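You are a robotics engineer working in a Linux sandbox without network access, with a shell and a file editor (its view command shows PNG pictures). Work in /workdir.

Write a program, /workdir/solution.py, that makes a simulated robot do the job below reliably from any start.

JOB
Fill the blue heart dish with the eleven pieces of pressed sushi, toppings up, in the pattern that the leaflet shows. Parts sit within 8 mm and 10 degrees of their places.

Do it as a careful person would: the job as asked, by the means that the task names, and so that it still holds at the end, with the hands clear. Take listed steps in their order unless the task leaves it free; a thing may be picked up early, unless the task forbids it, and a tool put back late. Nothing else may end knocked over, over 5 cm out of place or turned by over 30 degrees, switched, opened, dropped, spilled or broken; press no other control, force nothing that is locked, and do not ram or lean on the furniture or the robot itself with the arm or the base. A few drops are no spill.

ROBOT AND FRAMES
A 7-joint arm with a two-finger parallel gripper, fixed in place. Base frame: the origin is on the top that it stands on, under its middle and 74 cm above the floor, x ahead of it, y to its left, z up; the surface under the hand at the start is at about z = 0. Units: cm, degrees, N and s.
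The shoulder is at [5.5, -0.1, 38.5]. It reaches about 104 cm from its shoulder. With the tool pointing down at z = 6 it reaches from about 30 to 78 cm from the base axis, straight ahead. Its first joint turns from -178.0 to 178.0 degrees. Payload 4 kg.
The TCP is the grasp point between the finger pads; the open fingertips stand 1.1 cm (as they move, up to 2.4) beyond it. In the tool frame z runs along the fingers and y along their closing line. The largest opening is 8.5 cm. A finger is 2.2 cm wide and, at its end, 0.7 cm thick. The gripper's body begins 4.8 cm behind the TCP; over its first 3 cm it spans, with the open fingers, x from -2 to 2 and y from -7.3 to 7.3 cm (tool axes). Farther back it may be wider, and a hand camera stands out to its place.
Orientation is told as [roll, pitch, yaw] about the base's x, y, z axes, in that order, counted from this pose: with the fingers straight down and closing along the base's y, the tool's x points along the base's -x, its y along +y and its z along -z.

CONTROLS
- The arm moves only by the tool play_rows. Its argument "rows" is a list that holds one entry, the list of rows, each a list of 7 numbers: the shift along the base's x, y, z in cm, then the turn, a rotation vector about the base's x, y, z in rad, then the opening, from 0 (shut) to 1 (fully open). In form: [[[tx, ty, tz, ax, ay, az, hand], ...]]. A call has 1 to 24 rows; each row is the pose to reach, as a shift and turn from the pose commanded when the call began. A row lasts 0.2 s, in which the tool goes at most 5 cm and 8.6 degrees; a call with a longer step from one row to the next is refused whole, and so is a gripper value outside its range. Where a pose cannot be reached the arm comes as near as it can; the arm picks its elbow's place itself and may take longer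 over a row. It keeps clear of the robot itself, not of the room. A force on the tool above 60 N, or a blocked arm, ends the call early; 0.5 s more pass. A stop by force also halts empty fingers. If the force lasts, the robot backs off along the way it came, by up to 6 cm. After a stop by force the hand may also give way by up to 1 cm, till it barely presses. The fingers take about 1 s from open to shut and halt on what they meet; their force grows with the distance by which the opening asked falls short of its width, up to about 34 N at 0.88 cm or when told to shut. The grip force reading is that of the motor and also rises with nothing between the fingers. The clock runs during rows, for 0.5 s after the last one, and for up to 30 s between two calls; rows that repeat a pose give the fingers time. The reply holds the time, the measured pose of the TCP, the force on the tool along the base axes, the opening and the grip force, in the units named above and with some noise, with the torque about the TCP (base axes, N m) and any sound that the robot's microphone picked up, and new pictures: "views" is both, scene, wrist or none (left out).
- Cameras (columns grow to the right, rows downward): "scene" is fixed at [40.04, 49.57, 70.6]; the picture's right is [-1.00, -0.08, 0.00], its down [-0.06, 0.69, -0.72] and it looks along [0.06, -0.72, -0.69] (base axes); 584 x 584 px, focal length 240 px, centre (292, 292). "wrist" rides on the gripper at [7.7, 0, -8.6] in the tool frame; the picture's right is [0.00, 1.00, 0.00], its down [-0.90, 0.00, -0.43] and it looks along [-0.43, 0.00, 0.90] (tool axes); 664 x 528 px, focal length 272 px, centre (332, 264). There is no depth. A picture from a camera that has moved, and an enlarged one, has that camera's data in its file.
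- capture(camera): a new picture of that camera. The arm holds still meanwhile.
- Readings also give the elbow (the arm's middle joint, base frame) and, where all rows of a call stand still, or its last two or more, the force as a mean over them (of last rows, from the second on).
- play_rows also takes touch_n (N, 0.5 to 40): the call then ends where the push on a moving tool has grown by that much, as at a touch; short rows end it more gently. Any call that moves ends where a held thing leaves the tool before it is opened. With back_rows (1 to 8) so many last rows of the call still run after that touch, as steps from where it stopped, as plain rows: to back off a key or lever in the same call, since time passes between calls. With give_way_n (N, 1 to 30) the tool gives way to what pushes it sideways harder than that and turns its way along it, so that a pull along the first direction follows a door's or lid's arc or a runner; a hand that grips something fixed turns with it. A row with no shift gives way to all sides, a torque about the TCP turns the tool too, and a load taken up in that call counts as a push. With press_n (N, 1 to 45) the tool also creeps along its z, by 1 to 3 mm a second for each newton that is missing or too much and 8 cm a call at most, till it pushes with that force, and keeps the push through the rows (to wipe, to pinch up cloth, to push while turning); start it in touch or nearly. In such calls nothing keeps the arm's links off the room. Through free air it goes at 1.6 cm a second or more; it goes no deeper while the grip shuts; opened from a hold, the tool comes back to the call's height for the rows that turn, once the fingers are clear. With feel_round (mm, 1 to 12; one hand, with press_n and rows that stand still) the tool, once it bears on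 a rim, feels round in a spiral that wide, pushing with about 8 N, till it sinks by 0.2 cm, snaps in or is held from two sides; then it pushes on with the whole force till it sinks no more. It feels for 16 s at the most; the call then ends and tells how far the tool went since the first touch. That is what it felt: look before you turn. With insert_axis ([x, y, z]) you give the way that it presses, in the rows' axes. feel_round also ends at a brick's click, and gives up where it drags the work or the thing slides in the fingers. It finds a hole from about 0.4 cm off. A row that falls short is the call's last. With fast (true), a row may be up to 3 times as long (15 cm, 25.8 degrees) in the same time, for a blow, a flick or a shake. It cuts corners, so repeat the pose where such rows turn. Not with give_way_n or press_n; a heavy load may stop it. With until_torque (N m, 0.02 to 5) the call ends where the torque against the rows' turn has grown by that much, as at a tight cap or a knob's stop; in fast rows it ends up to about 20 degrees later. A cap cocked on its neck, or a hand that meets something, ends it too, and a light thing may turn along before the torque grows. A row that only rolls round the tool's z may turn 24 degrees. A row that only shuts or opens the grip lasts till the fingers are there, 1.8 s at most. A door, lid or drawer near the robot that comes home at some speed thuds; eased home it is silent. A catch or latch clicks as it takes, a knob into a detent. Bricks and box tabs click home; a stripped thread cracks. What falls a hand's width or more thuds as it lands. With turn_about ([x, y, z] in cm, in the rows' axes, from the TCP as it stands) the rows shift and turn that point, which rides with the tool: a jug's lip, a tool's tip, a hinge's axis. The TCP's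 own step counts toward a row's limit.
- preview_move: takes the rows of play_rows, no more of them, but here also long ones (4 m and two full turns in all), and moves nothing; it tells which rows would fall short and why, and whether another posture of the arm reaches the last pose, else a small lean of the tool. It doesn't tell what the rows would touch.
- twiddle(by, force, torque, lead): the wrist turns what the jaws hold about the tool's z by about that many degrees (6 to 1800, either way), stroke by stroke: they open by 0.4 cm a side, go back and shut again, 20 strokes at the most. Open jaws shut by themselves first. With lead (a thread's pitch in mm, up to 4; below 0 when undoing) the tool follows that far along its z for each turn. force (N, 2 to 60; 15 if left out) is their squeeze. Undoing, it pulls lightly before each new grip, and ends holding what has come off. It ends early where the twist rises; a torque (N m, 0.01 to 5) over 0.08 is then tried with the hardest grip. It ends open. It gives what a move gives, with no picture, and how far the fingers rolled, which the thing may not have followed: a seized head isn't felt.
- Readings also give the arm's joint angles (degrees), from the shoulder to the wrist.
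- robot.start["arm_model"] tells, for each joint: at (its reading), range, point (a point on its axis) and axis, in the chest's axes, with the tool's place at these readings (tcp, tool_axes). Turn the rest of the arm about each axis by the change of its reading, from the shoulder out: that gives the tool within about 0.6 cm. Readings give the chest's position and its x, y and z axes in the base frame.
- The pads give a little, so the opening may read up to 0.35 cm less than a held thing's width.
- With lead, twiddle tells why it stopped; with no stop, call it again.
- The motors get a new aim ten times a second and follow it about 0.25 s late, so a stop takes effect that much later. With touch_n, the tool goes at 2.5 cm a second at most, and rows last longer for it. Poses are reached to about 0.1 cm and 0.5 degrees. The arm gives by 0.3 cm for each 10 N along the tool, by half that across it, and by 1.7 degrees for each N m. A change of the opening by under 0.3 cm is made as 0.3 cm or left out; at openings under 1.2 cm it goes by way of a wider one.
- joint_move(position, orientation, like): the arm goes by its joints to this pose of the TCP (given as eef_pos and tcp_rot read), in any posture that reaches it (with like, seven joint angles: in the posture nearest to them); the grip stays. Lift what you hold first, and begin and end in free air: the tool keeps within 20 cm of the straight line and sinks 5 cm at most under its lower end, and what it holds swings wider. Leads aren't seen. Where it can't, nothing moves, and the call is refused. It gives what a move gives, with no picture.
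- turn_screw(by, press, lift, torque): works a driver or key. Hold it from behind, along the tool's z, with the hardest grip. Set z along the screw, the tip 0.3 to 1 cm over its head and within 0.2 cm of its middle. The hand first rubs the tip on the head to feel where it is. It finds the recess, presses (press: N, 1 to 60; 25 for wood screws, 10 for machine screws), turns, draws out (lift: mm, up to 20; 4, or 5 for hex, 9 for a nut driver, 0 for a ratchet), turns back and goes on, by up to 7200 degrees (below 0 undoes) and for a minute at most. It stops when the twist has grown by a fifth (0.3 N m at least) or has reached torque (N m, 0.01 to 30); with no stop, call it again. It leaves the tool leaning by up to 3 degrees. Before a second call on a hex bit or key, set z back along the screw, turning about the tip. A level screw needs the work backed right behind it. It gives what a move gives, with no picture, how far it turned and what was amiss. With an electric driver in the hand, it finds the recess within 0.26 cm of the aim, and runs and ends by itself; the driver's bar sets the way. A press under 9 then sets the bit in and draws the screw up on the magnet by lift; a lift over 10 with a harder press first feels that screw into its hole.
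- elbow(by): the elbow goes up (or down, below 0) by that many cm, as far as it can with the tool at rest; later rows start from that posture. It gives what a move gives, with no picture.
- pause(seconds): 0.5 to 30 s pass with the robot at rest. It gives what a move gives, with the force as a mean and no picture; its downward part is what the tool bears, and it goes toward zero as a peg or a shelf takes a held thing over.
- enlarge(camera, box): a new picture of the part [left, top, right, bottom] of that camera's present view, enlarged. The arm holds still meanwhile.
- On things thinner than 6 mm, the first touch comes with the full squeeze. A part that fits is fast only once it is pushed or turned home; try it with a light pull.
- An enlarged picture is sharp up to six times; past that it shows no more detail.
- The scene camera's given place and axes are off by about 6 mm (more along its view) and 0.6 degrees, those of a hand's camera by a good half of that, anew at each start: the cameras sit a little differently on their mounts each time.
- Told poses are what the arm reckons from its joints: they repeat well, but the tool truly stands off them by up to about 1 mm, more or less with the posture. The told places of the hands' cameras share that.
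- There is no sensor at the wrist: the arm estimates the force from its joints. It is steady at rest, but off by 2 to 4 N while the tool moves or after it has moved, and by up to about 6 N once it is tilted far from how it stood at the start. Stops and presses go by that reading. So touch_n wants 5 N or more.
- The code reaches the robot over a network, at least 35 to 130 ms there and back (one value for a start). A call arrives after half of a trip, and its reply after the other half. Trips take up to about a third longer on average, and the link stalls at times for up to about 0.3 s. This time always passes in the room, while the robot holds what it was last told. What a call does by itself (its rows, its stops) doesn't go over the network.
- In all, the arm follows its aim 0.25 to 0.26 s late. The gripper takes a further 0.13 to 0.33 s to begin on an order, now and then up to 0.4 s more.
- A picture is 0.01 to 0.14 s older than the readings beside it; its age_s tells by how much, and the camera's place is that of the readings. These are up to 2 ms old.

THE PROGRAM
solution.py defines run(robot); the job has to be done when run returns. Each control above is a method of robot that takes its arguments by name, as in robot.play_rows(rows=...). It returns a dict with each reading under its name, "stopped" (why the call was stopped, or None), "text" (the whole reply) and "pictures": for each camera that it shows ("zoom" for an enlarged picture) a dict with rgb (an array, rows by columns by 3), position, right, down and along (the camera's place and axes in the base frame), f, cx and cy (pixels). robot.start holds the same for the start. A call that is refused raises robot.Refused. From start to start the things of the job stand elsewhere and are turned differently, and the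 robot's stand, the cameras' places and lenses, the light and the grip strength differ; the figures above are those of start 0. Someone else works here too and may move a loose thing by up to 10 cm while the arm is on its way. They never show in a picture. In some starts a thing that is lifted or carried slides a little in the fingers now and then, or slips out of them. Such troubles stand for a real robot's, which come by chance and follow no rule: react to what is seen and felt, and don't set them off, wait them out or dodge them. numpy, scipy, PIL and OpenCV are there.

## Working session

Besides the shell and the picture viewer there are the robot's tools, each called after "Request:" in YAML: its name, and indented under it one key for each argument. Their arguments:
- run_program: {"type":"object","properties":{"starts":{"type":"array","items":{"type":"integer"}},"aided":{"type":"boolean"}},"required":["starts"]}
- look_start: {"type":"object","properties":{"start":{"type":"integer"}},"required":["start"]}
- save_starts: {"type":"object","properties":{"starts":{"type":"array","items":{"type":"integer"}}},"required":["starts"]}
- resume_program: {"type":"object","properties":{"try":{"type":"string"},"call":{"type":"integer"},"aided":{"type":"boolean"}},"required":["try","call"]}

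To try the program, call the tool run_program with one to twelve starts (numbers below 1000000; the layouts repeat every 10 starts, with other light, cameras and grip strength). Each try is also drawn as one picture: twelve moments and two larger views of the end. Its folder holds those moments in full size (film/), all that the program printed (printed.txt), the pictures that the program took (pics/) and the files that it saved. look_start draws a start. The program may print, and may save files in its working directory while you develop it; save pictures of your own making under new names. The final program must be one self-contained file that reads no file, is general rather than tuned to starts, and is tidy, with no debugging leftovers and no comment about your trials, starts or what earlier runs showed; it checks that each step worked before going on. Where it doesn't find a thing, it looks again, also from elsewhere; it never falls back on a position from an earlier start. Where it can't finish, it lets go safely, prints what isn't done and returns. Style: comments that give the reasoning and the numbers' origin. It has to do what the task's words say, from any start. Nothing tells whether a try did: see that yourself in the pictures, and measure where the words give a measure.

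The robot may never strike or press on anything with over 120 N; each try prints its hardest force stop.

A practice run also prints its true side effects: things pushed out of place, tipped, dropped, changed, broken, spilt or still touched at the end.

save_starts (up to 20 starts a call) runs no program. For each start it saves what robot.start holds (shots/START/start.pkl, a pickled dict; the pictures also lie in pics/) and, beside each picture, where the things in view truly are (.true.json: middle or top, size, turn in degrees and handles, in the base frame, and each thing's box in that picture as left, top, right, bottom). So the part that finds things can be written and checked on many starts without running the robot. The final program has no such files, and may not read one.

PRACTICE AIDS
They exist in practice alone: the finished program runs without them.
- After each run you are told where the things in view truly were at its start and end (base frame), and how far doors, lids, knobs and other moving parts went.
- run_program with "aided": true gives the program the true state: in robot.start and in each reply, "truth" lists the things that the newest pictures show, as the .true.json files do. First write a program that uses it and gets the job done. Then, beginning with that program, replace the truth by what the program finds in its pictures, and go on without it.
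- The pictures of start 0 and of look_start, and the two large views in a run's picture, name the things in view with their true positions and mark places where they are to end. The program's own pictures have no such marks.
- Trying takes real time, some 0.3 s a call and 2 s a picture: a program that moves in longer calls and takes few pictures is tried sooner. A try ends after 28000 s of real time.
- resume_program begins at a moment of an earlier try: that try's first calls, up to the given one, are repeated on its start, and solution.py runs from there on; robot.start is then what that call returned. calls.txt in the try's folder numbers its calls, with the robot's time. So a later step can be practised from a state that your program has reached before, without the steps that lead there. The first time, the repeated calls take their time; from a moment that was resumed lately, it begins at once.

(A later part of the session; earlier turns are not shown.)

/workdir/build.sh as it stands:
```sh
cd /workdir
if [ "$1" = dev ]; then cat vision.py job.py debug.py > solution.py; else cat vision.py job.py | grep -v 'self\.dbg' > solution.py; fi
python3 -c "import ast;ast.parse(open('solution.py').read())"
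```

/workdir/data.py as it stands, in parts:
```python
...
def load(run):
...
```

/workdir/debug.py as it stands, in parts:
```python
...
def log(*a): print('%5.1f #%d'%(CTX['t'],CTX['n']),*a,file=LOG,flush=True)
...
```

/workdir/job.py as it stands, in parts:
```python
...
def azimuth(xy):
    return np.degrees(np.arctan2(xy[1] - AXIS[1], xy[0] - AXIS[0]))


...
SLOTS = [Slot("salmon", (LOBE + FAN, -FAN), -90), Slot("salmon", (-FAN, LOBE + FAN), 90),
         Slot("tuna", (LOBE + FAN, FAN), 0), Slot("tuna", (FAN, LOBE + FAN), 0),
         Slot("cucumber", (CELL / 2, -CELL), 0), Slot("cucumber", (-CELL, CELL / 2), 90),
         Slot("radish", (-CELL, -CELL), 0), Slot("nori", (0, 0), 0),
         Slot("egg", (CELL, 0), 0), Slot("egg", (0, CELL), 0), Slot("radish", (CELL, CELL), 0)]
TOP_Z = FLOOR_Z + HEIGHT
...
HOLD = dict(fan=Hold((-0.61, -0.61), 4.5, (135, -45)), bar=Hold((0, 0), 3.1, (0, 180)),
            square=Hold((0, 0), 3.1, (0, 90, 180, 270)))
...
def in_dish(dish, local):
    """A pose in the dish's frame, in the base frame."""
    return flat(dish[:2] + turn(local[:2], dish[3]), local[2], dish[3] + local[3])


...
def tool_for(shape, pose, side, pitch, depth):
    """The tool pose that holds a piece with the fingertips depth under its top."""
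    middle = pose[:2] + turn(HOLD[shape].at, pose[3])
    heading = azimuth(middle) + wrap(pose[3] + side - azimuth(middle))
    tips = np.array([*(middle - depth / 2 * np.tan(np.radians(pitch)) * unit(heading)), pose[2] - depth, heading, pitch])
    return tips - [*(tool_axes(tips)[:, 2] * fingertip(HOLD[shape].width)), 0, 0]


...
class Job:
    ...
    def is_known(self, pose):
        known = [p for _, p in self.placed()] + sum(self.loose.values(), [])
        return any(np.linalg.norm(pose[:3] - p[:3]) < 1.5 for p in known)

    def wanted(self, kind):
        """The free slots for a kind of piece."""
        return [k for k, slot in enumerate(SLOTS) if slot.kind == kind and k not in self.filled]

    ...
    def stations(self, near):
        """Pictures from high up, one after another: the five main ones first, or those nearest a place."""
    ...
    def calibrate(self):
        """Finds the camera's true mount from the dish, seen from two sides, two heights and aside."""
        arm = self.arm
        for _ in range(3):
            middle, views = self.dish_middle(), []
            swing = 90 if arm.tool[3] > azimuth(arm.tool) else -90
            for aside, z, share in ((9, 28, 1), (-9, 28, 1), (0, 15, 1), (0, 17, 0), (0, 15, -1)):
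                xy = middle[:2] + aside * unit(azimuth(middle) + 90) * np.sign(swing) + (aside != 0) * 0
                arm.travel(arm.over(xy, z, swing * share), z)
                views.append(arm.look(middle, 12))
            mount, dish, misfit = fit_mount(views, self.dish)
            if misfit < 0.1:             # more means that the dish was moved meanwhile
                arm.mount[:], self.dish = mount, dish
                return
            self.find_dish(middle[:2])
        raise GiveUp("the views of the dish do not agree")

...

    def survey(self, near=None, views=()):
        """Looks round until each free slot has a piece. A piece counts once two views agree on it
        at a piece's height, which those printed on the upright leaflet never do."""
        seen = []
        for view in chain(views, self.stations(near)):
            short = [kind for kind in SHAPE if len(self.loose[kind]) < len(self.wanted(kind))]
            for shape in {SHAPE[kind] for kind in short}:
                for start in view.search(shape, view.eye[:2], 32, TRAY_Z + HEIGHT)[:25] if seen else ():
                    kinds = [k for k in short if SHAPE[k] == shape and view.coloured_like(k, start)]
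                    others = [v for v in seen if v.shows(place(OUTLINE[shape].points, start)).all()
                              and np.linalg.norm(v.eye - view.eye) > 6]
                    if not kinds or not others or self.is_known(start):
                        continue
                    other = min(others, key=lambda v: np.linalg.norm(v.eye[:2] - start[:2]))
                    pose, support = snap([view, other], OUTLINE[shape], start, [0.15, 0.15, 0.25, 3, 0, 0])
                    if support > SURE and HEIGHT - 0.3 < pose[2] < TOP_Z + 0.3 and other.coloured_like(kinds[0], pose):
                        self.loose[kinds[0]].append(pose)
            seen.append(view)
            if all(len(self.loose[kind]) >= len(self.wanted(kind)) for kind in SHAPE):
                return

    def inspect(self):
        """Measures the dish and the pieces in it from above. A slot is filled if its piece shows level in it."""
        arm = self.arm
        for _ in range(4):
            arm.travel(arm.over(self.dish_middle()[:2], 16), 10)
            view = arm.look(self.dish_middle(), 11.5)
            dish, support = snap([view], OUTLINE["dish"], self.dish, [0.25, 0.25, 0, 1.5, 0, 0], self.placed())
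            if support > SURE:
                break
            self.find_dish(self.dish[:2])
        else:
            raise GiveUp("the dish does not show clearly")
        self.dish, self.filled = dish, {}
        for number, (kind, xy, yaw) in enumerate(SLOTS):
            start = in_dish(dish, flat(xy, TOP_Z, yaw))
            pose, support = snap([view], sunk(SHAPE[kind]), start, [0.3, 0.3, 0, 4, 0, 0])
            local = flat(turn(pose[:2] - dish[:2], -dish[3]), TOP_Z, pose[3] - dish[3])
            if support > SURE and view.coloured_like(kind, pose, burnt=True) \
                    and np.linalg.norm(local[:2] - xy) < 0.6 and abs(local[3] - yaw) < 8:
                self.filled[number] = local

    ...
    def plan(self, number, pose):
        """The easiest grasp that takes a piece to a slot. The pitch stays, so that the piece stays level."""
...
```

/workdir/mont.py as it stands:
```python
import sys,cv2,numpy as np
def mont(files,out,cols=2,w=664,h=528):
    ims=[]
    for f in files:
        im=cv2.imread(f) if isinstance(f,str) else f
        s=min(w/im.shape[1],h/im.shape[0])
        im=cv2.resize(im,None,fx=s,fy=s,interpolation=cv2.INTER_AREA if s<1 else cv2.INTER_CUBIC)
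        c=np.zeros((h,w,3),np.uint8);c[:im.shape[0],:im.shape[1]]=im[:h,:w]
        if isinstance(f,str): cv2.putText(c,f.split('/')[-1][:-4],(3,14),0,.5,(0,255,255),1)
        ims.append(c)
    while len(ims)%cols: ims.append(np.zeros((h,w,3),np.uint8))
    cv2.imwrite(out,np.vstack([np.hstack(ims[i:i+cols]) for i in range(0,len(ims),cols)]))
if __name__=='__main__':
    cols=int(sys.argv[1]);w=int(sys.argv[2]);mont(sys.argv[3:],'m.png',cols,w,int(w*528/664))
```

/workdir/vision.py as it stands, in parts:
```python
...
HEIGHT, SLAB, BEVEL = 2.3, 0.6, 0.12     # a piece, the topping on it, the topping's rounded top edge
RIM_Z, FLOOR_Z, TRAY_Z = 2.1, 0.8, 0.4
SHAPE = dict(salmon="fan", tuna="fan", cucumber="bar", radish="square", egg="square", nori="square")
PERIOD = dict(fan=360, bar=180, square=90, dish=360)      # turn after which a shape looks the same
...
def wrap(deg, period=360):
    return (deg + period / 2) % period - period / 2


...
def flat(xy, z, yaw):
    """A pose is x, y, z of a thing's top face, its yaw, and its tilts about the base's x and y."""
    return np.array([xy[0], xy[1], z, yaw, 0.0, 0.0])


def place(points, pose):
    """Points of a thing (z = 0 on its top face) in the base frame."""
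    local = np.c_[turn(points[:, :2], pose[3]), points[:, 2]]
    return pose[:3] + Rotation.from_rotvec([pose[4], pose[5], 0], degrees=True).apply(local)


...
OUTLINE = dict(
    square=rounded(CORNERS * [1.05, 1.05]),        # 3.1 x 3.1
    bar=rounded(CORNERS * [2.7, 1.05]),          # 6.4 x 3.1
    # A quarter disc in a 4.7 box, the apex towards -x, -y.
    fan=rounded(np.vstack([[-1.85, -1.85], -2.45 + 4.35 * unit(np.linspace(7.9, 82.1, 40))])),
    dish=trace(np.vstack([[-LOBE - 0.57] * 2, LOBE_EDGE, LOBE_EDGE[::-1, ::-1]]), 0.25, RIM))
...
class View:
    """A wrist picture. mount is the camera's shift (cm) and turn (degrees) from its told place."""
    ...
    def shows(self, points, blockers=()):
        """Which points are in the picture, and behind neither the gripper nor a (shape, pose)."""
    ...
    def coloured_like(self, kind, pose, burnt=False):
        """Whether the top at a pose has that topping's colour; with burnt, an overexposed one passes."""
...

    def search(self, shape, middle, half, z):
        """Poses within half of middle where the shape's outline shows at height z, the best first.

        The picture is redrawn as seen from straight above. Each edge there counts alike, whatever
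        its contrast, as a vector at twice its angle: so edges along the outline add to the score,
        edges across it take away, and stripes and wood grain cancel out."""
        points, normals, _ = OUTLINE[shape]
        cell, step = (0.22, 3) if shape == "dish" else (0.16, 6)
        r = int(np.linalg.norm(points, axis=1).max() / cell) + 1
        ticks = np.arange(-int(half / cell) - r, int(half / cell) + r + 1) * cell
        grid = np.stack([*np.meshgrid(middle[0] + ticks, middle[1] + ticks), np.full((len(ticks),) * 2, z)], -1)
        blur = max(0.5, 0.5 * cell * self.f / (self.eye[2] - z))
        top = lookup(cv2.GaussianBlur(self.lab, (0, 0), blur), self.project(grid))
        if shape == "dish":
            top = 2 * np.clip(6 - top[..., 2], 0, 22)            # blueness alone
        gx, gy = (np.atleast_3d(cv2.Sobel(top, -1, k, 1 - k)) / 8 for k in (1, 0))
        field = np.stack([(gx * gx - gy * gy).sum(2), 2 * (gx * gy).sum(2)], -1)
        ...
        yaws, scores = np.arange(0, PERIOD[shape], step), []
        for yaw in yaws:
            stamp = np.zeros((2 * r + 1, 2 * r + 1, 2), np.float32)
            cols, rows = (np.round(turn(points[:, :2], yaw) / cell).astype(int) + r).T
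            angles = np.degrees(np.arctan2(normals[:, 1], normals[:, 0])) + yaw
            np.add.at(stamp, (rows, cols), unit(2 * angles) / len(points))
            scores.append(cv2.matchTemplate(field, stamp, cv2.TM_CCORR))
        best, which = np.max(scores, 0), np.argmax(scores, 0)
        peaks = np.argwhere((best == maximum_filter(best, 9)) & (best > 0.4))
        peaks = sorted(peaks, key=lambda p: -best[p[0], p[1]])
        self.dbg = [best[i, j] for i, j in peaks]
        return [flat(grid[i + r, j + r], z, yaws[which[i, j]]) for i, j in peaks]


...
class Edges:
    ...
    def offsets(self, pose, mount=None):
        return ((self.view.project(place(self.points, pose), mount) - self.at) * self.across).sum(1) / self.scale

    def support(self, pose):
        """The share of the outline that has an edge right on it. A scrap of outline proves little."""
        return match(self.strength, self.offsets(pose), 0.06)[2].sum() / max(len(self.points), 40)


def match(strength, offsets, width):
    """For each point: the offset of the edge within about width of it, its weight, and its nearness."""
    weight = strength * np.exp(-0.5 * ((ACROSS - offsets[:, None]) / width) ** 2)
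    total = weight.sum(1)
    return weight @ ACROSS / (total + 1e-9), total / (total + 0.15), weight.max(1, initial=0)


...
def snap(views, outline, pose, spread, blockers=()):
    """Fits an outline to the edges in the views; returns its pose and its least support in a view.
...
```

Request:
run_program:
  starts: [1]
  aided: true

```text
start 1: the program ran to its end; ended at 264 s after 93 calls; force stops 0; side effects: none; picture: runs/017_start1/film.png
truly, at the start (base frame, cm): heart dish middle [34.6, 1.5, 1.1], turned -138.0 degrees; salmon sushi fan middle [57.3, 5.2, 1.6], turned -126.0 degrees; salmon sushi fan middle [13.6, -16.1, 1.6], turned -49.0 degrees; tuna sushi fan middle [19.0, -34.3, 1.6], turned -129.0 degrees; tuna sushi fan middle [53.8, 23.8, 1.6], turned -41.0 degrees; cucumber sushi bar middle [51.9, 11.9, 1.6], turned -132.0 degrees; cucumber sushi bar middle [8.1, -25.2, 1.6], turned -43.0 degrees; radish sushi square middle [64.6, 12.7, 1.6], turned -128.0 degrees; radish sushi square middle [25.6, -26.3, 1.6], turned -135.0 degrees; egg sushi square middle [46.0, 16.9, 1.6], turned -146.0 degrees; egg sushi square middle [19.2, -21.7, 1.6], turned -117.0 degrees; nori sushi square middle [59.4, 18.5, 1.6], turned -133.0 degrees; brown sushi tray middle [16.1, -25.0, 0.7], turned -129.0 degrees; sushi heart leaflet middle [57.8, -20.7, 13.3], turned -135.0 degrees
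truly, at the end (base frame, cm): heart dish middle [34.6, 1.5, 1.1], turned -138.0 degrees; salmon sushi fan middle [57.3, 5.2, 1.6], turned -126.0 degrees; salmon sushi fan middle [13.6, -16.1, 1.6], turned -49.0 degrees; tuna sushi fan middle [19.0, -34.3, 1.6], turned -129.0 degrees; tuna sushi fan middle [53.8, 23.8, 1.6], turned -41.0 degrees; cucumber sushi bar middle [51.9, 11.9, 1.6], turned -132.0 degrees; cucumber sushi bar middle [8.1, -25.2, 1.6], turned -43.0 degrees; radish sushi square middle [64.6, 12.7, 1.6], turned -128.0 degrees; radish sushi square middle [25.6, -26.3, 1.6], turned -135.0 degrees; egg sushi square middle [46.0, 16.9, 1.6], turned -146.0 degrees; egg sushi square middle [19.2, -21.7, 1.6], turned -117.0 degrees; nori sushi square middle [59.4, 18.5, 1.6], turned -133.0 degrees; brown sushi tray middle [16.1, -25.0, 0.7], turned -129.0 degrees
Stopped: no salmon piece is to be found
Not in place: salmon, salmon, tuna, tuna, cucumber, cucumber, radish, nori, egg, egg, radish
```

```bash
cd /workdir && cat runs/017_start1/log.txt; sed -n 288,300p job.py; ls runs/017_start1 runs/017_start1/pics | head -60
```

```text
 10.6 #8 find_dish [ 34.46   2.48   2.1  267.  ] 4 [0.64 0.82]
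 23.4 #18 mount [ 0.32 -0.2   0.15 -0.38  0.33 -0.29] [ 34.34   2.07   2.1  267.26] 0.017 [0.88 0.95 0.92 0.91 0.95]
 26.9 #20 inspect dish q0.95 [-0.01  0.   -0.01] q (43) (40) (37) (37) (38) (34) (48) (4) (3) (3) (5)
164.4 #56 survey {'salmon': [], 'tuna': [[19.0, -34.2, 2.7], [53.9, 23.9, 2.7]], 'cucumber': [], 'radish': [], 'egg': [[46.2, 17.0, 2.6]], 'nori': []} [0.75 0.73 0.72 0.7  0.68 0.68 0.67 0.65 0.63 0.61 0.6  0.6  0.6  0.6  0.59 0.59 0.59 0.59]
260.1 #92 survey {'salmon': [], 'tuna': [[19.0, -34.2, 2.7], [53.9, 23.9, 2.7]], 'cucumber': [[8.3, -24.9, 2.8], [52.0, 12.0, 2.6]], 'radish': [], 'egg': [[46.2, 17.0, 2.6], [19.3, -21.5, 2.9]], 'nori': []} [0.73 0.73 0.71 0.67 0.66 0.66 0.65 0.62 0.62 0.62 0.61 0.61 0.61 0.61 0.6  0.59 0.59 0.58]
260.1 #92 put_back 
264.2 #93 real 425 s
        for view in chain(views, self.stations(near)):
            short = [kind for kind in SHAPE if len(self.loose[kind]) < len(self.wanted(kind))]
            for shape in {SHAPE[kind] for kind in short}:
                for start in view.search(shape, view.eye[:2], 32, TRAY_Z + HEIGHT)[:25] if seen else ():
                    kinds = [k for k in short if SHAPE[k] == shape and view.coloured_like(k, start)]
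                    others = [v for v in seen if v.shows(place(OUTLINE[shape].points, start)).all()
                              and np.linalg.norm(v.eye - view.eye) > 6]
                    if not kinds or not others or self.is_known(start):
                        continue
                    other = min(others, key=lambda v: np.linalg.norm(v.eye[:2] - start[:2]))
                    pose, support = snap([view, other], OUTLINE[shape], start, [0.15, 0.15, 0.25, 3, 0, 0])
                    if support > SURE and HEIGHT - 0.3 < pose[2] < TOP_Z + 0.3 and other.coloured_like(kinds[0], pose):
                        self.loose[kinds[0]].append(pose)
runs/017_start1:
calls.txt
film
film.png
log.txt
pics
printed.txt
solution.py

runs/017_start1/pics:
000_scene.json
000_scene.png
000_wrist.json
000_wrist.png
002_wrist.json
002_wrist.png
004_wrist.json
004_wrist.png
007_wrist.json
007_wrist.png
009_wrist.json
009_wrist.png
012_zoom.json
012_zoom.png
014_zoom.json
014_zoom.png
016_zoom.json
016_zoom.png
019_zoom.json
019_zoom.png
021_zoom.json
021_zoom.png
024_zoom.json
024_zoom.png
027_wrist.json
027_wrist.png
030_wrist.json
030_wrist.png
033_wrist.json
033_wrist.png
036_wrist.json
036_wrist.png
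039_wrist.json
039_wrist.png
042_wrist.json
042_wrist.png
045_wrist.json
045_wrist.png
048_wrist.json
048_wrist.png
051_wrist.json
051_wrist.png
054_wrist.json
054_wrist.png
057_wrist.json
057_wrist.png
060_wrist.json
060_wrist.png
062_wrist.json
062_wrist.png
```

```bash
cd /workdir && python3 mont.py 3 600 runs/017_start1/pics/00{2,4,7,9}_wrist.png runs/017_start1/pics/0{27,30,33,36,39}_wrist.png; cat data.py; cat runs/017_start1/pics/002_wrist.json; head -30 runs/017_start1/calls.txt | cut -c1-200
```

```text
import json,glob,cv2,numpy as np
def load(run):
    T=[json.loads(l) for l in open(run+'/truth.jsonl')]
    out=[];k=0
    for f in sorted(glob.glob(run+'/pics/*.json'),key=lambda f:int(f.split('/')[-1].split('_')[0])):
        if '/000_' in f or 'true' in f: continue
        c=json.load(open(f)); 
        if k>=len(T): break
        t=T[k]; k+=1
        assert np.allclose(t['pos'],c['position'],atol=.02),(f,t['pos'],c)
        c['file']=f[:-5]+'.png'; c.update(tag=t['tag'],truth=t['truth'],eef=t['eef'],rot=t['rot'],gap=t['gap']); out.append(c)
    return out
def rgb(c):
    c=dict(c); c['rgb']=cv2.imread(c['file'])[...,::-1].copy(); return c
RUNS=['runs/006_start1']+sorted(glob.glob('runs/007_*'))+sorted(glob.glob('runs/012_*'))
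{"position": [9.41, -33.16, 40.7], "right": [-0.2557, 0.9667, 0.0009], "down": [0.8717, 0.2302, 0.4327], "along": [0.4181, 0.1115, -0.9015], "f": 272.4, "cx": 332.0, "cy": 264.0, "age_s": 0.044}1 1.8 s play_rows
2 1.9 s capture
3 4.7 s play_rows
4 4.8 s capture
5 7.5 s play_rows
6 7.6 s capture
7 10.6 s play_rows
8 10.7 s capture
9 13.4 s play_rows
10 13.5 s enlarge
11 15.1 s play_rows
12 15.2 s enlarge
13 16.7 s play_rows
14 16.8 s enlarge
15 20.0 s play_rows
16 20.1 s enlarge
17 23.4 s play_rows
18 23.4 s enlarge
19 26.9 s play_rows
20 26.9 s enlarge
21 50.4 s play_rows
22 50.5 s capture
23 55.9 s play_rows
24 56.0 s capture
25 64.7 s play_rows
26 64.8 s capture
27 72.5 s play_rows
28 72.6 s capture
29 78.9 s play_rows
30 79.0 s capture
```

View /workdir/m.png

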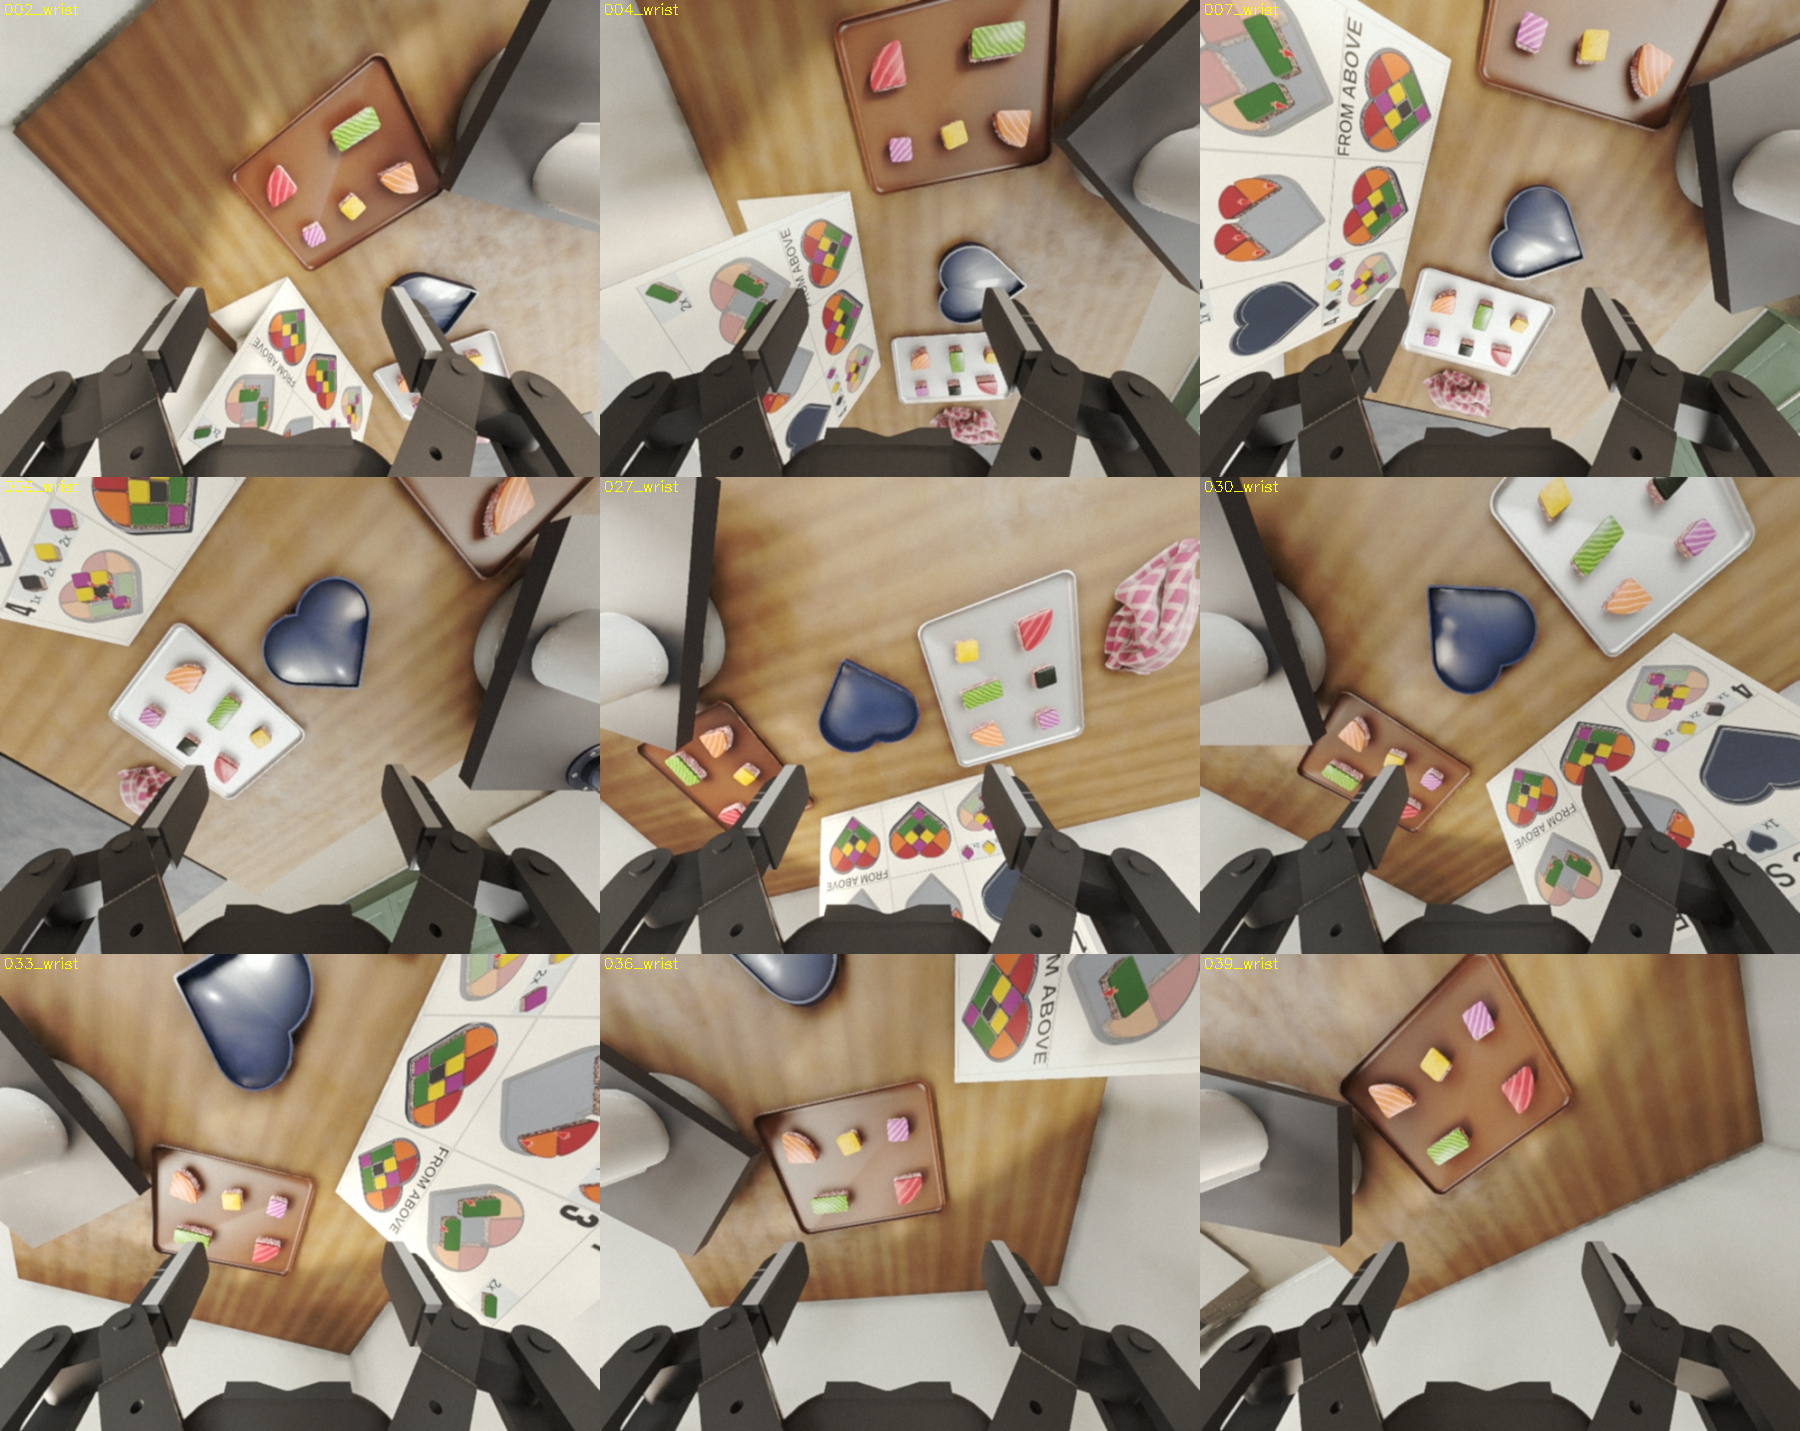

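```bash
cd /workdir && python3 - <<'E'
import re
s=open('job.py').read()
a=s.index('    def survey(self'); b=s.index('    def inspect(self')
s=s[:a]+'''    def survey(self, near=None, views=()):
        """Looks round until each free slot has a piece. A piece counts once two views agree on it
        at a piece's height, which those printed on the upright leaflet never do."""
        sightings = []
        for view in chain(views, self.stations(near)):
            short = [kind for kind in SHAPE if len(self.loose[kind]) < len(self.wanted(kind))]
            for shape in sorted({SHAPE[kind] for kind in short}):
                for pose in view.search(shape, view.eye[:2], 26, TRAY_Z + HEIGHT)[:20]:
                    for kind in [k for k in short if SHAPE[k] == shape and view.coloured_like(k, pose)]:
                        if not self.is_known(pose) and any(
                                k == kind and np.linalg.norm(eye - view.eye) > 6 and np.linalg.norm((p - pose)[:2]) < 0.7
                                and abs(wrap(p[3] - pose[3], PERIOD[shape])) < 13 for k, p, eye in sightings):
                            self.loose[kind].append(pose)
                        sightings.append((kind, pose, view.eye))
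            if all(len(self.loose[kind]) >= len(self.wanted(kind)) for kind in SHAPE):
                return

'''+s[b:]
s=s.replace(" * np.sign(swing) + (aside != 0) * 0"," * np.sign(swing)")
open('job.py','w').write(s)
v=open('vision.py').read()
v=v.replace('''        cell, step = (0.22, 3) if shape == "dish" else (0.16, 6)
''','''        cell, step = (0.22, 3) if shape == "dish" else (0.16 if half < 20 else 0.2, 6)
''')
open('vision.py','w').write(v)
E
cat > off.py <<'E'
# offline helpers
import json,glob,cv2,numpy as np,time,re
exec(open('vision.py').read()+open('job.py').read())
np.set_printoptions(precision=2,suppress=True,linewidth=200)
def pic(f):
    c=json.load(open(f[:-4]+'.json')); c['rgb']=cv2.imread(f)[...,::-1].copy(); return c
def mount_of(run):
    l=[x for x in open(run+'/log.txt') if ' mount ' in x][-1]
    return np.array(re.search(r'\[(.*?)\]',l).group(1).split(),float)
def pics(run):
    return sorted([f for f in glob.glob(run+'/pics/*.png') if '/000_' not in f],key=lambda f:int(f.split('/')[-1].split('_')[0]))
E
cat > t1.py <<'E'
from off import *
run='runs/017_start1'; m=mount_of(run)
for f in [f for f in pics(run) if 'wrist' in f][:12]:
    v=View(pic(f),m,8.5); t=time.time(); out=[]
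    for shape in ('fan','bar','square'):
        P=v.search(shape,v.eye[:2],26,2.7)[:20]; S=v.dbg
        for p,s in zip(P,S):
            for k in SHAPE:
                if SHAPE[k]==shape and v.coloured_like(k,p): out.append('%s(%.1f %.1f %d|%d)'%(k[:3],p[0],p[1],p[3],100*s))
    print(f[-13:],v.eye.round(0),'%.1fs'%(time.time()-t),' '.join(out))
E
python3 t1.py
```

```text
002_wrist.png [  9. -33.  41.] 2.0s sal(13.6 -16.0 312|84) tun(19.0 -34.2 234|80) sal(19.4 -22.4 240|49) tun(25.0 -25.8 36|47) sal(3.0 -25.0 324|43) sal(2.4 -23.6 90|41) cuc(8.2 -25.2 138|89) egg(19.2 -21.6 60|87) rad(25.6 -26.2 48|72)
004_wrist.png [ 23. -29.  41.] 1.9s sal(13.6 -16.0 312|83) tun(19.1 -34.2 228|81) tun(48.0 -27.6 282|54) tun(25.6 -27.0 228|53) sal(45.9 -28.8 228|47) sal(43.9 -27.6 354|46) sal(19.4 -22.6 240|42) sal(46.0 -21.2 234|42) sal(20.1 -21.2 336|41) cuc(8.2 -25.2 138|85) cuc(46.0 -24.0 18|53) cuc(47.2 -23.6 18|49) cuc(43.0 -26.6 102|48) egg(19.2 -21.6 60|87) rad(25.6 -26.2 42|84) nor(47.9 -23.6 18|58) nor(43.0 -26.4 6|57) nor(45.5 -25.8 12|56) nor(45.5 -24.2 6|42)
007_wrist.png [ 34. -19.  41.] 1.7s sal(57.3 5.2 234|71) sal(13.7 -16.0 312|69) sal(49.1 -25.2 138|57) sal(57.5 -18.8 270|57) tun(46.1 -29.2 282|57) sal(44.1 -30.2 42|54) sal(45.3 -26.4 90|53) tun(26.5 -26.2 228|51) sal(20.1 -21.8 234|48) sal(50.3 -25.4 270|47) sal(45.9 -21.4 228|47) sal(47.9 -27.2 252|46) cuc(55.7 -38.8 78|72) cuc(44.7 -25.0 0|51) cuc(57.1 -14.8 12|48) cuc(54.3 -17.0 12|46) egg(19.3 -21.6 60|83) rad(25.7 -26.2 48|76) nor(55.5 -40.2 78|61) nor(58.9 -14.4 6|54) nor(53.1 -17.2 0|51) nor(59.7 -34.4 0|49) nor(58.7 -34.4 84|48) nor(55.7 -16.8 6|47) nor(55.9 -37.4 84|43) nor(20.9 -21.8 0|42)
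009_wrist.png [39. -5. 41.] 1.8s sal(57.3 5.2 234|76) sal(13.7 -16.0 312|60) sal(45.3 16.6 132|53) sal(61.9 -15.4 354|50) sal(61.9 -16.4 348|50) sal(62.9 -8.6 330|45) sal(64.1 -7.2 246|40) cuc(51.9 11.8 48|76) cuc(56.3 -14.6 0|58) cuc(58.5 -15.0 168|43) egg(46.1 16.8 36|80) nor(59.3 18.4 48|74) rad(64.5 12.6 48|68) rad(53.7 -14.6 84|57)
027_wrist.png [34. 19. 41.] 1.9s tun(53.8 23.7 318|82) sal(57.2 5.3 234|80) sal(58.4 -5.3 84|43) cuc(52.0 11.9 48|90) egg(46.0 16.9 36|87) nor(59.4 18.5 48|84)
030_wrist.png [39.  5. 41.] 1.9s sal(13.7 -16.0 312|79) sal(57.3 5.2 234|76) sal(61.7 -17.8 348|65) sal(60.5 -18.8 126|44) sal(63.1 -9.8 324|42) sal(49.3 -15.6 78|42) sal(63.7 -1.2 90|42) sal(58.3 -6.6 78|41) cuc(51.9 12.0 48|81) cuc(56.3 -16.0 168|54) cuc(52.9 -17.4 72|49) cuc(52.3 -19.8 78|43) cuc(58.3 -17.2 78|43) egg(46.1 16.8 36|80) rad(64.7 12.8 48|64) egg(20.1 -20.2 60|59) rad(53.7 -14.8 78|58) egg(57.9 -19.0 78|56) nor(59.3 18.4 48|41)
033_wrist.png [38. -9. 41.] 1.9s tun(19.2 -34.0 234|78) sal(13.6 -15.8 312|66) sal(43.2 -31.6 30|57) tun(47.2 -28.8 252|56) sal(54.2 -21.2 36|55) sal(48.2 -26.8 132|54) tun(56.9 -20.4 276|52) sal(60.9 -16.4 132|51) tun(26.9 -25.8 234|49) sal(44.6 -28.0 90|47) tun(61.5 -17.8 264|47) sal(56.7 -17.8 78|47) sal(19.0 -20.8 60|46) tun(59.2 -18.6 240|46) cuc(53.0 -16.6 72|64) cuc(56.2 -14.4 6|49) cuc(43.0 -26.8 84|46) cuc(52.2 -18.8 72|45) cuc(44.5 -24.2 174|43) egg(19.4 -21.4 60|83) rad(25.6 -26.0 48|75) rad(53.6 -14.6 84|49) egg(42.9 -28.8 72|46)
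036_wrist.png [ 31. -22.  41.] 2.1s tun(19.3 -34.2 234|75) sal(13.7 -16.0 312|70) sal(46.3 -28.8 282|64) sal(45.7 -26.0 90|52) sal(44.3 -29.6 48|50) sal(55.3 -41.8 174|50) tun(26.5 -26.6 216|49) sal(19.7 -22.4 240|44) sal(46.7 -43.8 132|43) sal(19.9 -36.8 54|42) sal(45.7 -21.6 228|42) cuc(8.3 -25.2 138|81) cuc(56.9 -36.8 84|60) cuc(44.9 -24.6 6|60) egg(19.3 -21.6 60|85) rad(25.7 -26.2 42|81) nor(56.7 -38.2 84|62) nor(20.9 -22.0 78|45) nor(57.1 -35.8 84|44) nor(46.7 -24.4 18|42) egg(47.7 -43.8 42|40)
039_wrist.png [ 20. -30.  41.] 1.8s sal(13.6 -16.0 312|85) tun(19.0 -34.2 228|81) sal(20.0 -21.4 336|47) sal(18.4 -21.8 150|42) tun(24.8 -26.0 132|42) sal(19.6 -22.6 240|41) sal(3.8 -25.0 324|41) cuc(8.2 -25.2 138|89) egg(19.2 -21.6 60|87) rad(25.6 -26.2 42|81)
042_wrist.png [44. 33. 41.] 2.1s tun(53.8 24.0 318|87) tun(63.4 34.4 336|50) tun(67.0 30.4 186|48) tun(65.0 39.8 90|40) tun(66.2 27.6 192|40) cuc(52.0 12.2 48|90) egg(46.2 17.2 36|88) nor(59.4 18.8 48|87) rad(64.6 13.0 54|74)
045_wrist.png [53. 18. 41.] 2.1s tun(54.0 23.9 318|83) sal(57.4 5.5 234|81) tun(69.0 26.3 288|42) cuc(52.0 11.9 48|88) egg(46.2 16.9 36|87) nor(59.6 18.5 48|82) rad(64.6 12.9 54|76)
048_wrist.png [56.  1. 41.] 2.1s sal(57.3 5.3 234|78) sal(51.3 -24.1 258|68) tun(55.7 -20.7 252|57) sal(65.5 -8.3 252|50) sal(56.9 -19.3 282|48) cuc(52.1 11.9 48|77) cuc(55.1 -16.5 66|56) cuc(52.5 -18.5 66|51) nor(51.9 -20.1 66|60) nor(54.5 -18.1 66|59) nor(55.5 -15.7 72|59) nor(43.5 -24.7 72|54) rad(64.3 11.1 0|49) rad(64.7 12.5 54|48) nor(73.5 -5.9 54|42) rad(54.7 -21.1 72|41)
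```

```bash
cd /workdir && cat > t2.py <<'E'
from off import *
run='runs/017_start1'; m=mount_of(run)
T=dict(radish=[(64.6,12.7,-128),(25.6,-26.3,-135)],nori=[(59.4,18.5,-133)],egg=[(46,16.9,-146),(19.2,-21.7,-117)])
for f in [f for f in pics(run) if 'wrist' in f][:18]:
    v=View(pic(f),m,8.5); out=[]
    for k,L in T.items():
        for x,y,a in L:
            p=flat((x,y),2.7,a)
            if v.shows(place(OUTLINE['square'].points,p)).all():
                r=v.coloured_like(k,p); out.append('%s%s(%d %.2f %.2f)'%(k[:3],'' if r else '!!',*v.dbg))
    print(f[-13:],' '.join(out))
E
python3 t2.py
```

```text
002_wrist.png rad(-37 0.22 0.88) egg(48 0.49 0.96)
004_wrist.png rad(-37 0.23 0.78) egg(47 0.47 0.86)
007_wrist.png rad(-40 0.20 0.80) rad(-37 0.22 0.81) nor(63 0.08 0.30) egg(44 0.32 0.93) egg(47 0.44 0.90)
009_wrist.png rad(-41 0.22 0.76) nor(68 0.09 0.27) egg(46 0.37 0.90)
027_wrist.png rad(-42 0.24 0.77) nor(71 0.19 0.21) egg(48 0.57 0.93)
030_wrist.png rad(-42 0.24 0.69) rad(-33 0.22 0.82)
033_wrist.png rad(-35 0.22 0.91) egg(48 0.39 0.99)
036_wrist.png rad(-37 0.22 0.81) egg(47 0.45 0.91)
039_wrist.png rad(-38 0.23 0.81) egg(47 0.48 0.91)
042_wrist.png rad(-41 0.23 0.78) nor(72 0.20 0.21) egg(49 0.59 0.93) egg(43 0.59 0.97)
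045_wrist.png rad(-42 0.24 0.75) nor(71 0.20 0.19) egg(48 0.51 0.92) egg(45 0.55 0.98)
048_wrist.png egg(46 0.47 0.93)
051_wrist.png rad(-32 0.17 0.84) egg(45 0.33 0.91)
054_wrist.png rad(-33 0.19 0.86) egg(46 0.42 0.95)
057_wrist.png rad(-35 0.19 0.85) egg(47 0.42 0.94)
060_wrist.png egg(48 0.50 0.85)
062_wrist.png rad(-37 0.22 0.81) egg(47 0.45 0.91)
065_wrist.png rad(-35 0.20 0.85) egg(46 0.42 0.95)
```

```bash
cd /workdir && python3 - <<'E'
s=open('job.py').read()
s=s.replace("view.search(shape, view.eye[:2], 26, TRAY_Z + HEIGHT)[:20]:","view.search(shape, view.eye[:2], 33, TRAY_Z + HEIGHT, least=0.62):")
open('job.py','w').write(s)
v=open('vision.py').read()
v=v.replace("def search(self, shape, middle, half, z):","def search(self, shape, middle, half, z, least=0.4):").replace("(best > 0.4)","(best > least)")
open('vision.py','w').write(v)
E
bash build.sh dev
```

```text
(no output)
```

Request:
run_program:
  starts: [1]
  aided: true

```text
start 1: the program ran to its end; ended at 50 s after 27 calls; force stops 0; side effects: none; picture: runs/018_start1/film.png
truly, at the start (base frame, cm): heart dish middle [34.6, 1.5, 1.1], turned -138.0 degrees; salmon sushi fan middle [57.3, 5.2, 1.6], turned -126.0 degrees; salmon sushi fan middle [13.6, -16.1, 1.6], turned -49.0 degrees; tuna sushi fan middle [19.0, -34.3, 1.6], turned -129.0 degrees; tuna sushi fan middle [53.8, 23.8, 1.6], turned -41.0 degrees; cucumber sushi bar middle [51.9, 11.9, 1.6], turned -132.0 degrees; cucumber sushi bar middle [8.1, -25.2, 1.6], turned -43.0 degrees; radish sushi square middle [64.6, 12.7, 1.6], turned -128.0 degrees; radish sushi square middle [25.6, -26.3, 1.6], turned -135.0 degrees; egg sushi square middle [46.0, 16.9, 1.6], turned -146.0 degrees; egg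 sushi square middle [19.2, -21.7, 1.6], turned -117.0 degrees; nori sushi square middle [59.4, 18.5, 1.6], turned -133.0 degrees; brown sushi tray middle [16.1, -25.0, 0.7], turned -129.0 degrees; sushi heart leaflet middle [57.8, -20.7, 13.3], turned -135.0 degrees
truly, at the end (base frame, cm): heart dish middle [34.6, 1.5, 1.1], turned -138.0 degrees; salmon sushi fan middle [57.3, 5.2, 1.6], turned -126.0 degrees; salmon sushi fan middle [13.6, -16.1, 1.6], turned -49.0 degrees; tuna sushi fan middle [19.0, -34.3, 1.6], turned -129.0 degrees; tuna sushi fan middle [53.8, 23.8, 1.6], turned -41.0 degrees; cucumber sushi bar middle [51.9, 11.9, 1.6], turned -132.0 degrees; cucumber sushi bar middle [8.1, -25.2, 1.6], turned -43.0 degrees; radish sushi square middle [64.6, 12.7, 1.6], turned -128.0 degrees; radish sushi square middle [25.6, -26.3, 1.6], turned -135.0 degrees; egg sushi square middle [46.0, 16.9, 1.6], turned -146.0 degrees; egg sushi square middle [19.2, -21.7, 1.6], turned -117.0 degrees; nori sushi square middle [59.4, 18.5, 1.6], turned -133.0 degrees; brown sushi tray middle [16.1, -25.0, 0.7], turned -129.0 degrees
Stopped: the fingers cannot get at a salmon piece
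Not in place: salmon, salmon, tuna, tuna, cucumber, cucumber, radish, nori, egg, egg, radish
```

```bash
cd /workdir && cat runs/018_start1/log.txt; cat > t3.py <<'E'
from off import *
class R: start=dict(eef_pos=[14.3,-43.6,32.2],tcp_rot=[0,0,0]); 
R.start['joint angles']=[0]*6+[-99]
j=Job(R); j.dish=flat((34.34,2.07),2.1,267.26)
for pose in (flat((57.3,5.2),2.7,234),flat((13.6,-16.1),2.7,311)):
  for n in (0,1):
    g=j.plan(n,pose); print(n,g)
    t=in_dish(j.dish,flat(SLOTS[n].xy,TOP_Z,SLOTS[n].yaw))
    for side in HOLD['fan'].sides:
        a=tool_for('fan',pose,side,0,1.5); b=tool_for('fan',t,side,0,1.5)
        print('   ',side,a,a[3]-azimuth(a),b,b[3]-azimuth(b))
E
python3 t3.py
```

```text
 11.0 #8 find_dish [ 34.47   2.36   2.1  267.  ] 4 [0.62 0.84]
 23.8 #18 mount [ 0.34 -0.21  0.15 -0.38  0.34 -0.22] [ 34.34   2.06   2.1  267.31] 0.016 [0.89 0.95 0.92 0.92 0.95]
 27.2 #20 inspect dish q0.95 [0.03 0.01 0.04] q (42) (40) (38) (37) (39) (34) (48) (4) (4) (3) (5)
 40.0 #22 survey {'salmon': [[13.6, -16.0, 2.7], [57.3, 5.3, 2.7]], 'tuna': [[19.2, -34.2, 2.7], [53.8, 23.7, 2.7]], 'cucumber': [[8.2, -25.0, 2.7], [51.9, 11.9, 2.7]], 'radish': [[25.6, -26.2, 2.7], [64.5, 12.7, 2.7]], 'egg': [[19.2, -21.6, 2.7], [46.0, 16.9, 2.7]], 'nori': [[59.4, 18.5, 2.7]]} []
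 45.4 #24 spot salmon 10.5 NONE [0.65 0.28]
 45.4 #24 close_in 0 None
 49.1 #26 spot salmon d [ 0.08 -0.02  0.15] q0.78 err [0.04 0.08 0.15 0.29] tilt 0
 49.1 #26 put_back 
 50.4 #27 real 67 s
0 Grasp(cost=np.float64(0.030861337332768555), side=135, pitch=0, depth=1.6, spin=0)
    135 [57.17  6.05  3.39  9.    0.  ] 2.2541228081416884 [ 32.18  -4.62   3.79 -47.74   0.  ] -37.722008664396014
    -45 [  57.17    6.05    3.39 -171.      0.  ] -177.7458771918583 [ 32.18  -4.62   3.79 132.26   0.  ] 142.27799133560399
1 Grasp(cost=np.float64(3.8966602518760247), side=135, pitch=0, depth=1.6, spin=0)
    135 [57.17  6.05  3.39  9.    0.  ] 2.2541228081416884 [ 41.21   3.58   3.79 132.26   0.  ] 126.44906833448954
    -45 [  57.17    6.05    3.39 -171.      0.  ] -177.7458771918583 [ 41.21   3.58   3.79 -47.74   0.  ] -53.55093166551046
0 Grasp(cost=np.float64(94.33324952825551), side=-45, pitch=14, depth=np.float64(1.5038859148403656), spin=0)
    135 [ 12.74 -16.04   3.39  86.     0.  ] 153.20937985681053 [ 32.18  -4.62   3.79 -47.74   0.  ] -37.722008664396014
    -45 [ 12.74 -16.04   3.39 -94.     0.  ] -26.79062014318947 [ 32.18  -4.62   3.79 132.26   0.  ] 142.27799133560399
1 Grasp(cost=np.float64(9.459861791965784), side=-45, pitch=16, depth=np.float64(1.466798908601301), spin=0)
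    135 [ 12.74 -16.04   3.39  86.     0.  ] 153.20937985681053 [ 41.21   3.58   3.79 132.26   0.  ] 126.44906833448954
    -45 [ 12.74 -16.04   3.39 -94.     0.  ] -26.79062014318947 [ 41.21   3.58   3.79 -47.74   0.  ] -53.55093166551046
```

```bash
cd /workdir && python3 - <<'E'
v=open('vision.py').read()
v=v.replace("return match(self.strength, self.offsets(pose), 0.06)[2].sum()","return match(self.strength, self.offsets(pose), max(0.06, 1.3 / self.scale))[2].sum()")
open('vision.py','w').write(v)
E
cat > t4.py <<'E'
from off import *
from draw import *
run='runs/018_start1'; m=mount_of(run)
for f,near in zip(pics(run)[-2:],(flat((57.3,5.2),2.7,234),flat((13.6,-16.1),2.7,311))):
    v=View(pic(f),m,8.5)
    P=v.search('fan',near[:2],10.5,2.7); print(f,v.eye,v.f,np.array(v.dbg))
    p,q=snap([v],OUTLINE['fan'],P[0],[0.15,0.15,0.25,3,0,0]); print(p,q)
E
cat draw.py; python3 t4.py;  python3 mont.py 2 664 $(ls runs/018_start1/pics/*.png | tail -2)
```

```text
from vision import *
def draw(v,outline,pose,blockers=(),im=None,k=2):
    if im is None: im=cv2.resize((v.rgb[...,::-1]*255).astype(np.uint8),None,fx=k,fy=k,interpolation=cv2.INTER_CUBIC)
    e=Edges(v,outline,pose,blockers); hit=match(e.strength,e.offsets(pose),.06)[2]
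    for p,h in zip(e.at,hit): cv2.circle(im,tuple(((p+.5)*k-.5).round().astype(int).tolist()),2,(0,255,0) if h>.6 else (0,255,255) if h>.3 else (0,0,255),-1)
    return im
def crop(im,v,pose,half,k=2):
    c=(v.project(pose[:3])*k).astype(int); r=int(half*k*v.f/((pose[:3]-v.eye)@v.axes[2]))
    return im[max(0,c[1]-r):c[1]+r,max(0,c[0]-r):c[0]+r]
runs/018_start1/pics/030_wrist.png [64.91  7.45 22.91] 272.4 [0.8  0.5  0.47 0.45 0.42 0.42 0.41 0.41 0.41 0.4  0.4 ]
[ 57.4    5.31   2.72 234.56   0.     0.  ] 0.7290067414162698
runs/018_start1/pics/032_wrist.png [ 12.27 -25.88  20.85] 272.4 [0.85 0.52 0.47 0.43 0.42]
[ 13.63 -16.04   2.88 311.26   0.     0.  ] 0.8146147589212455
```

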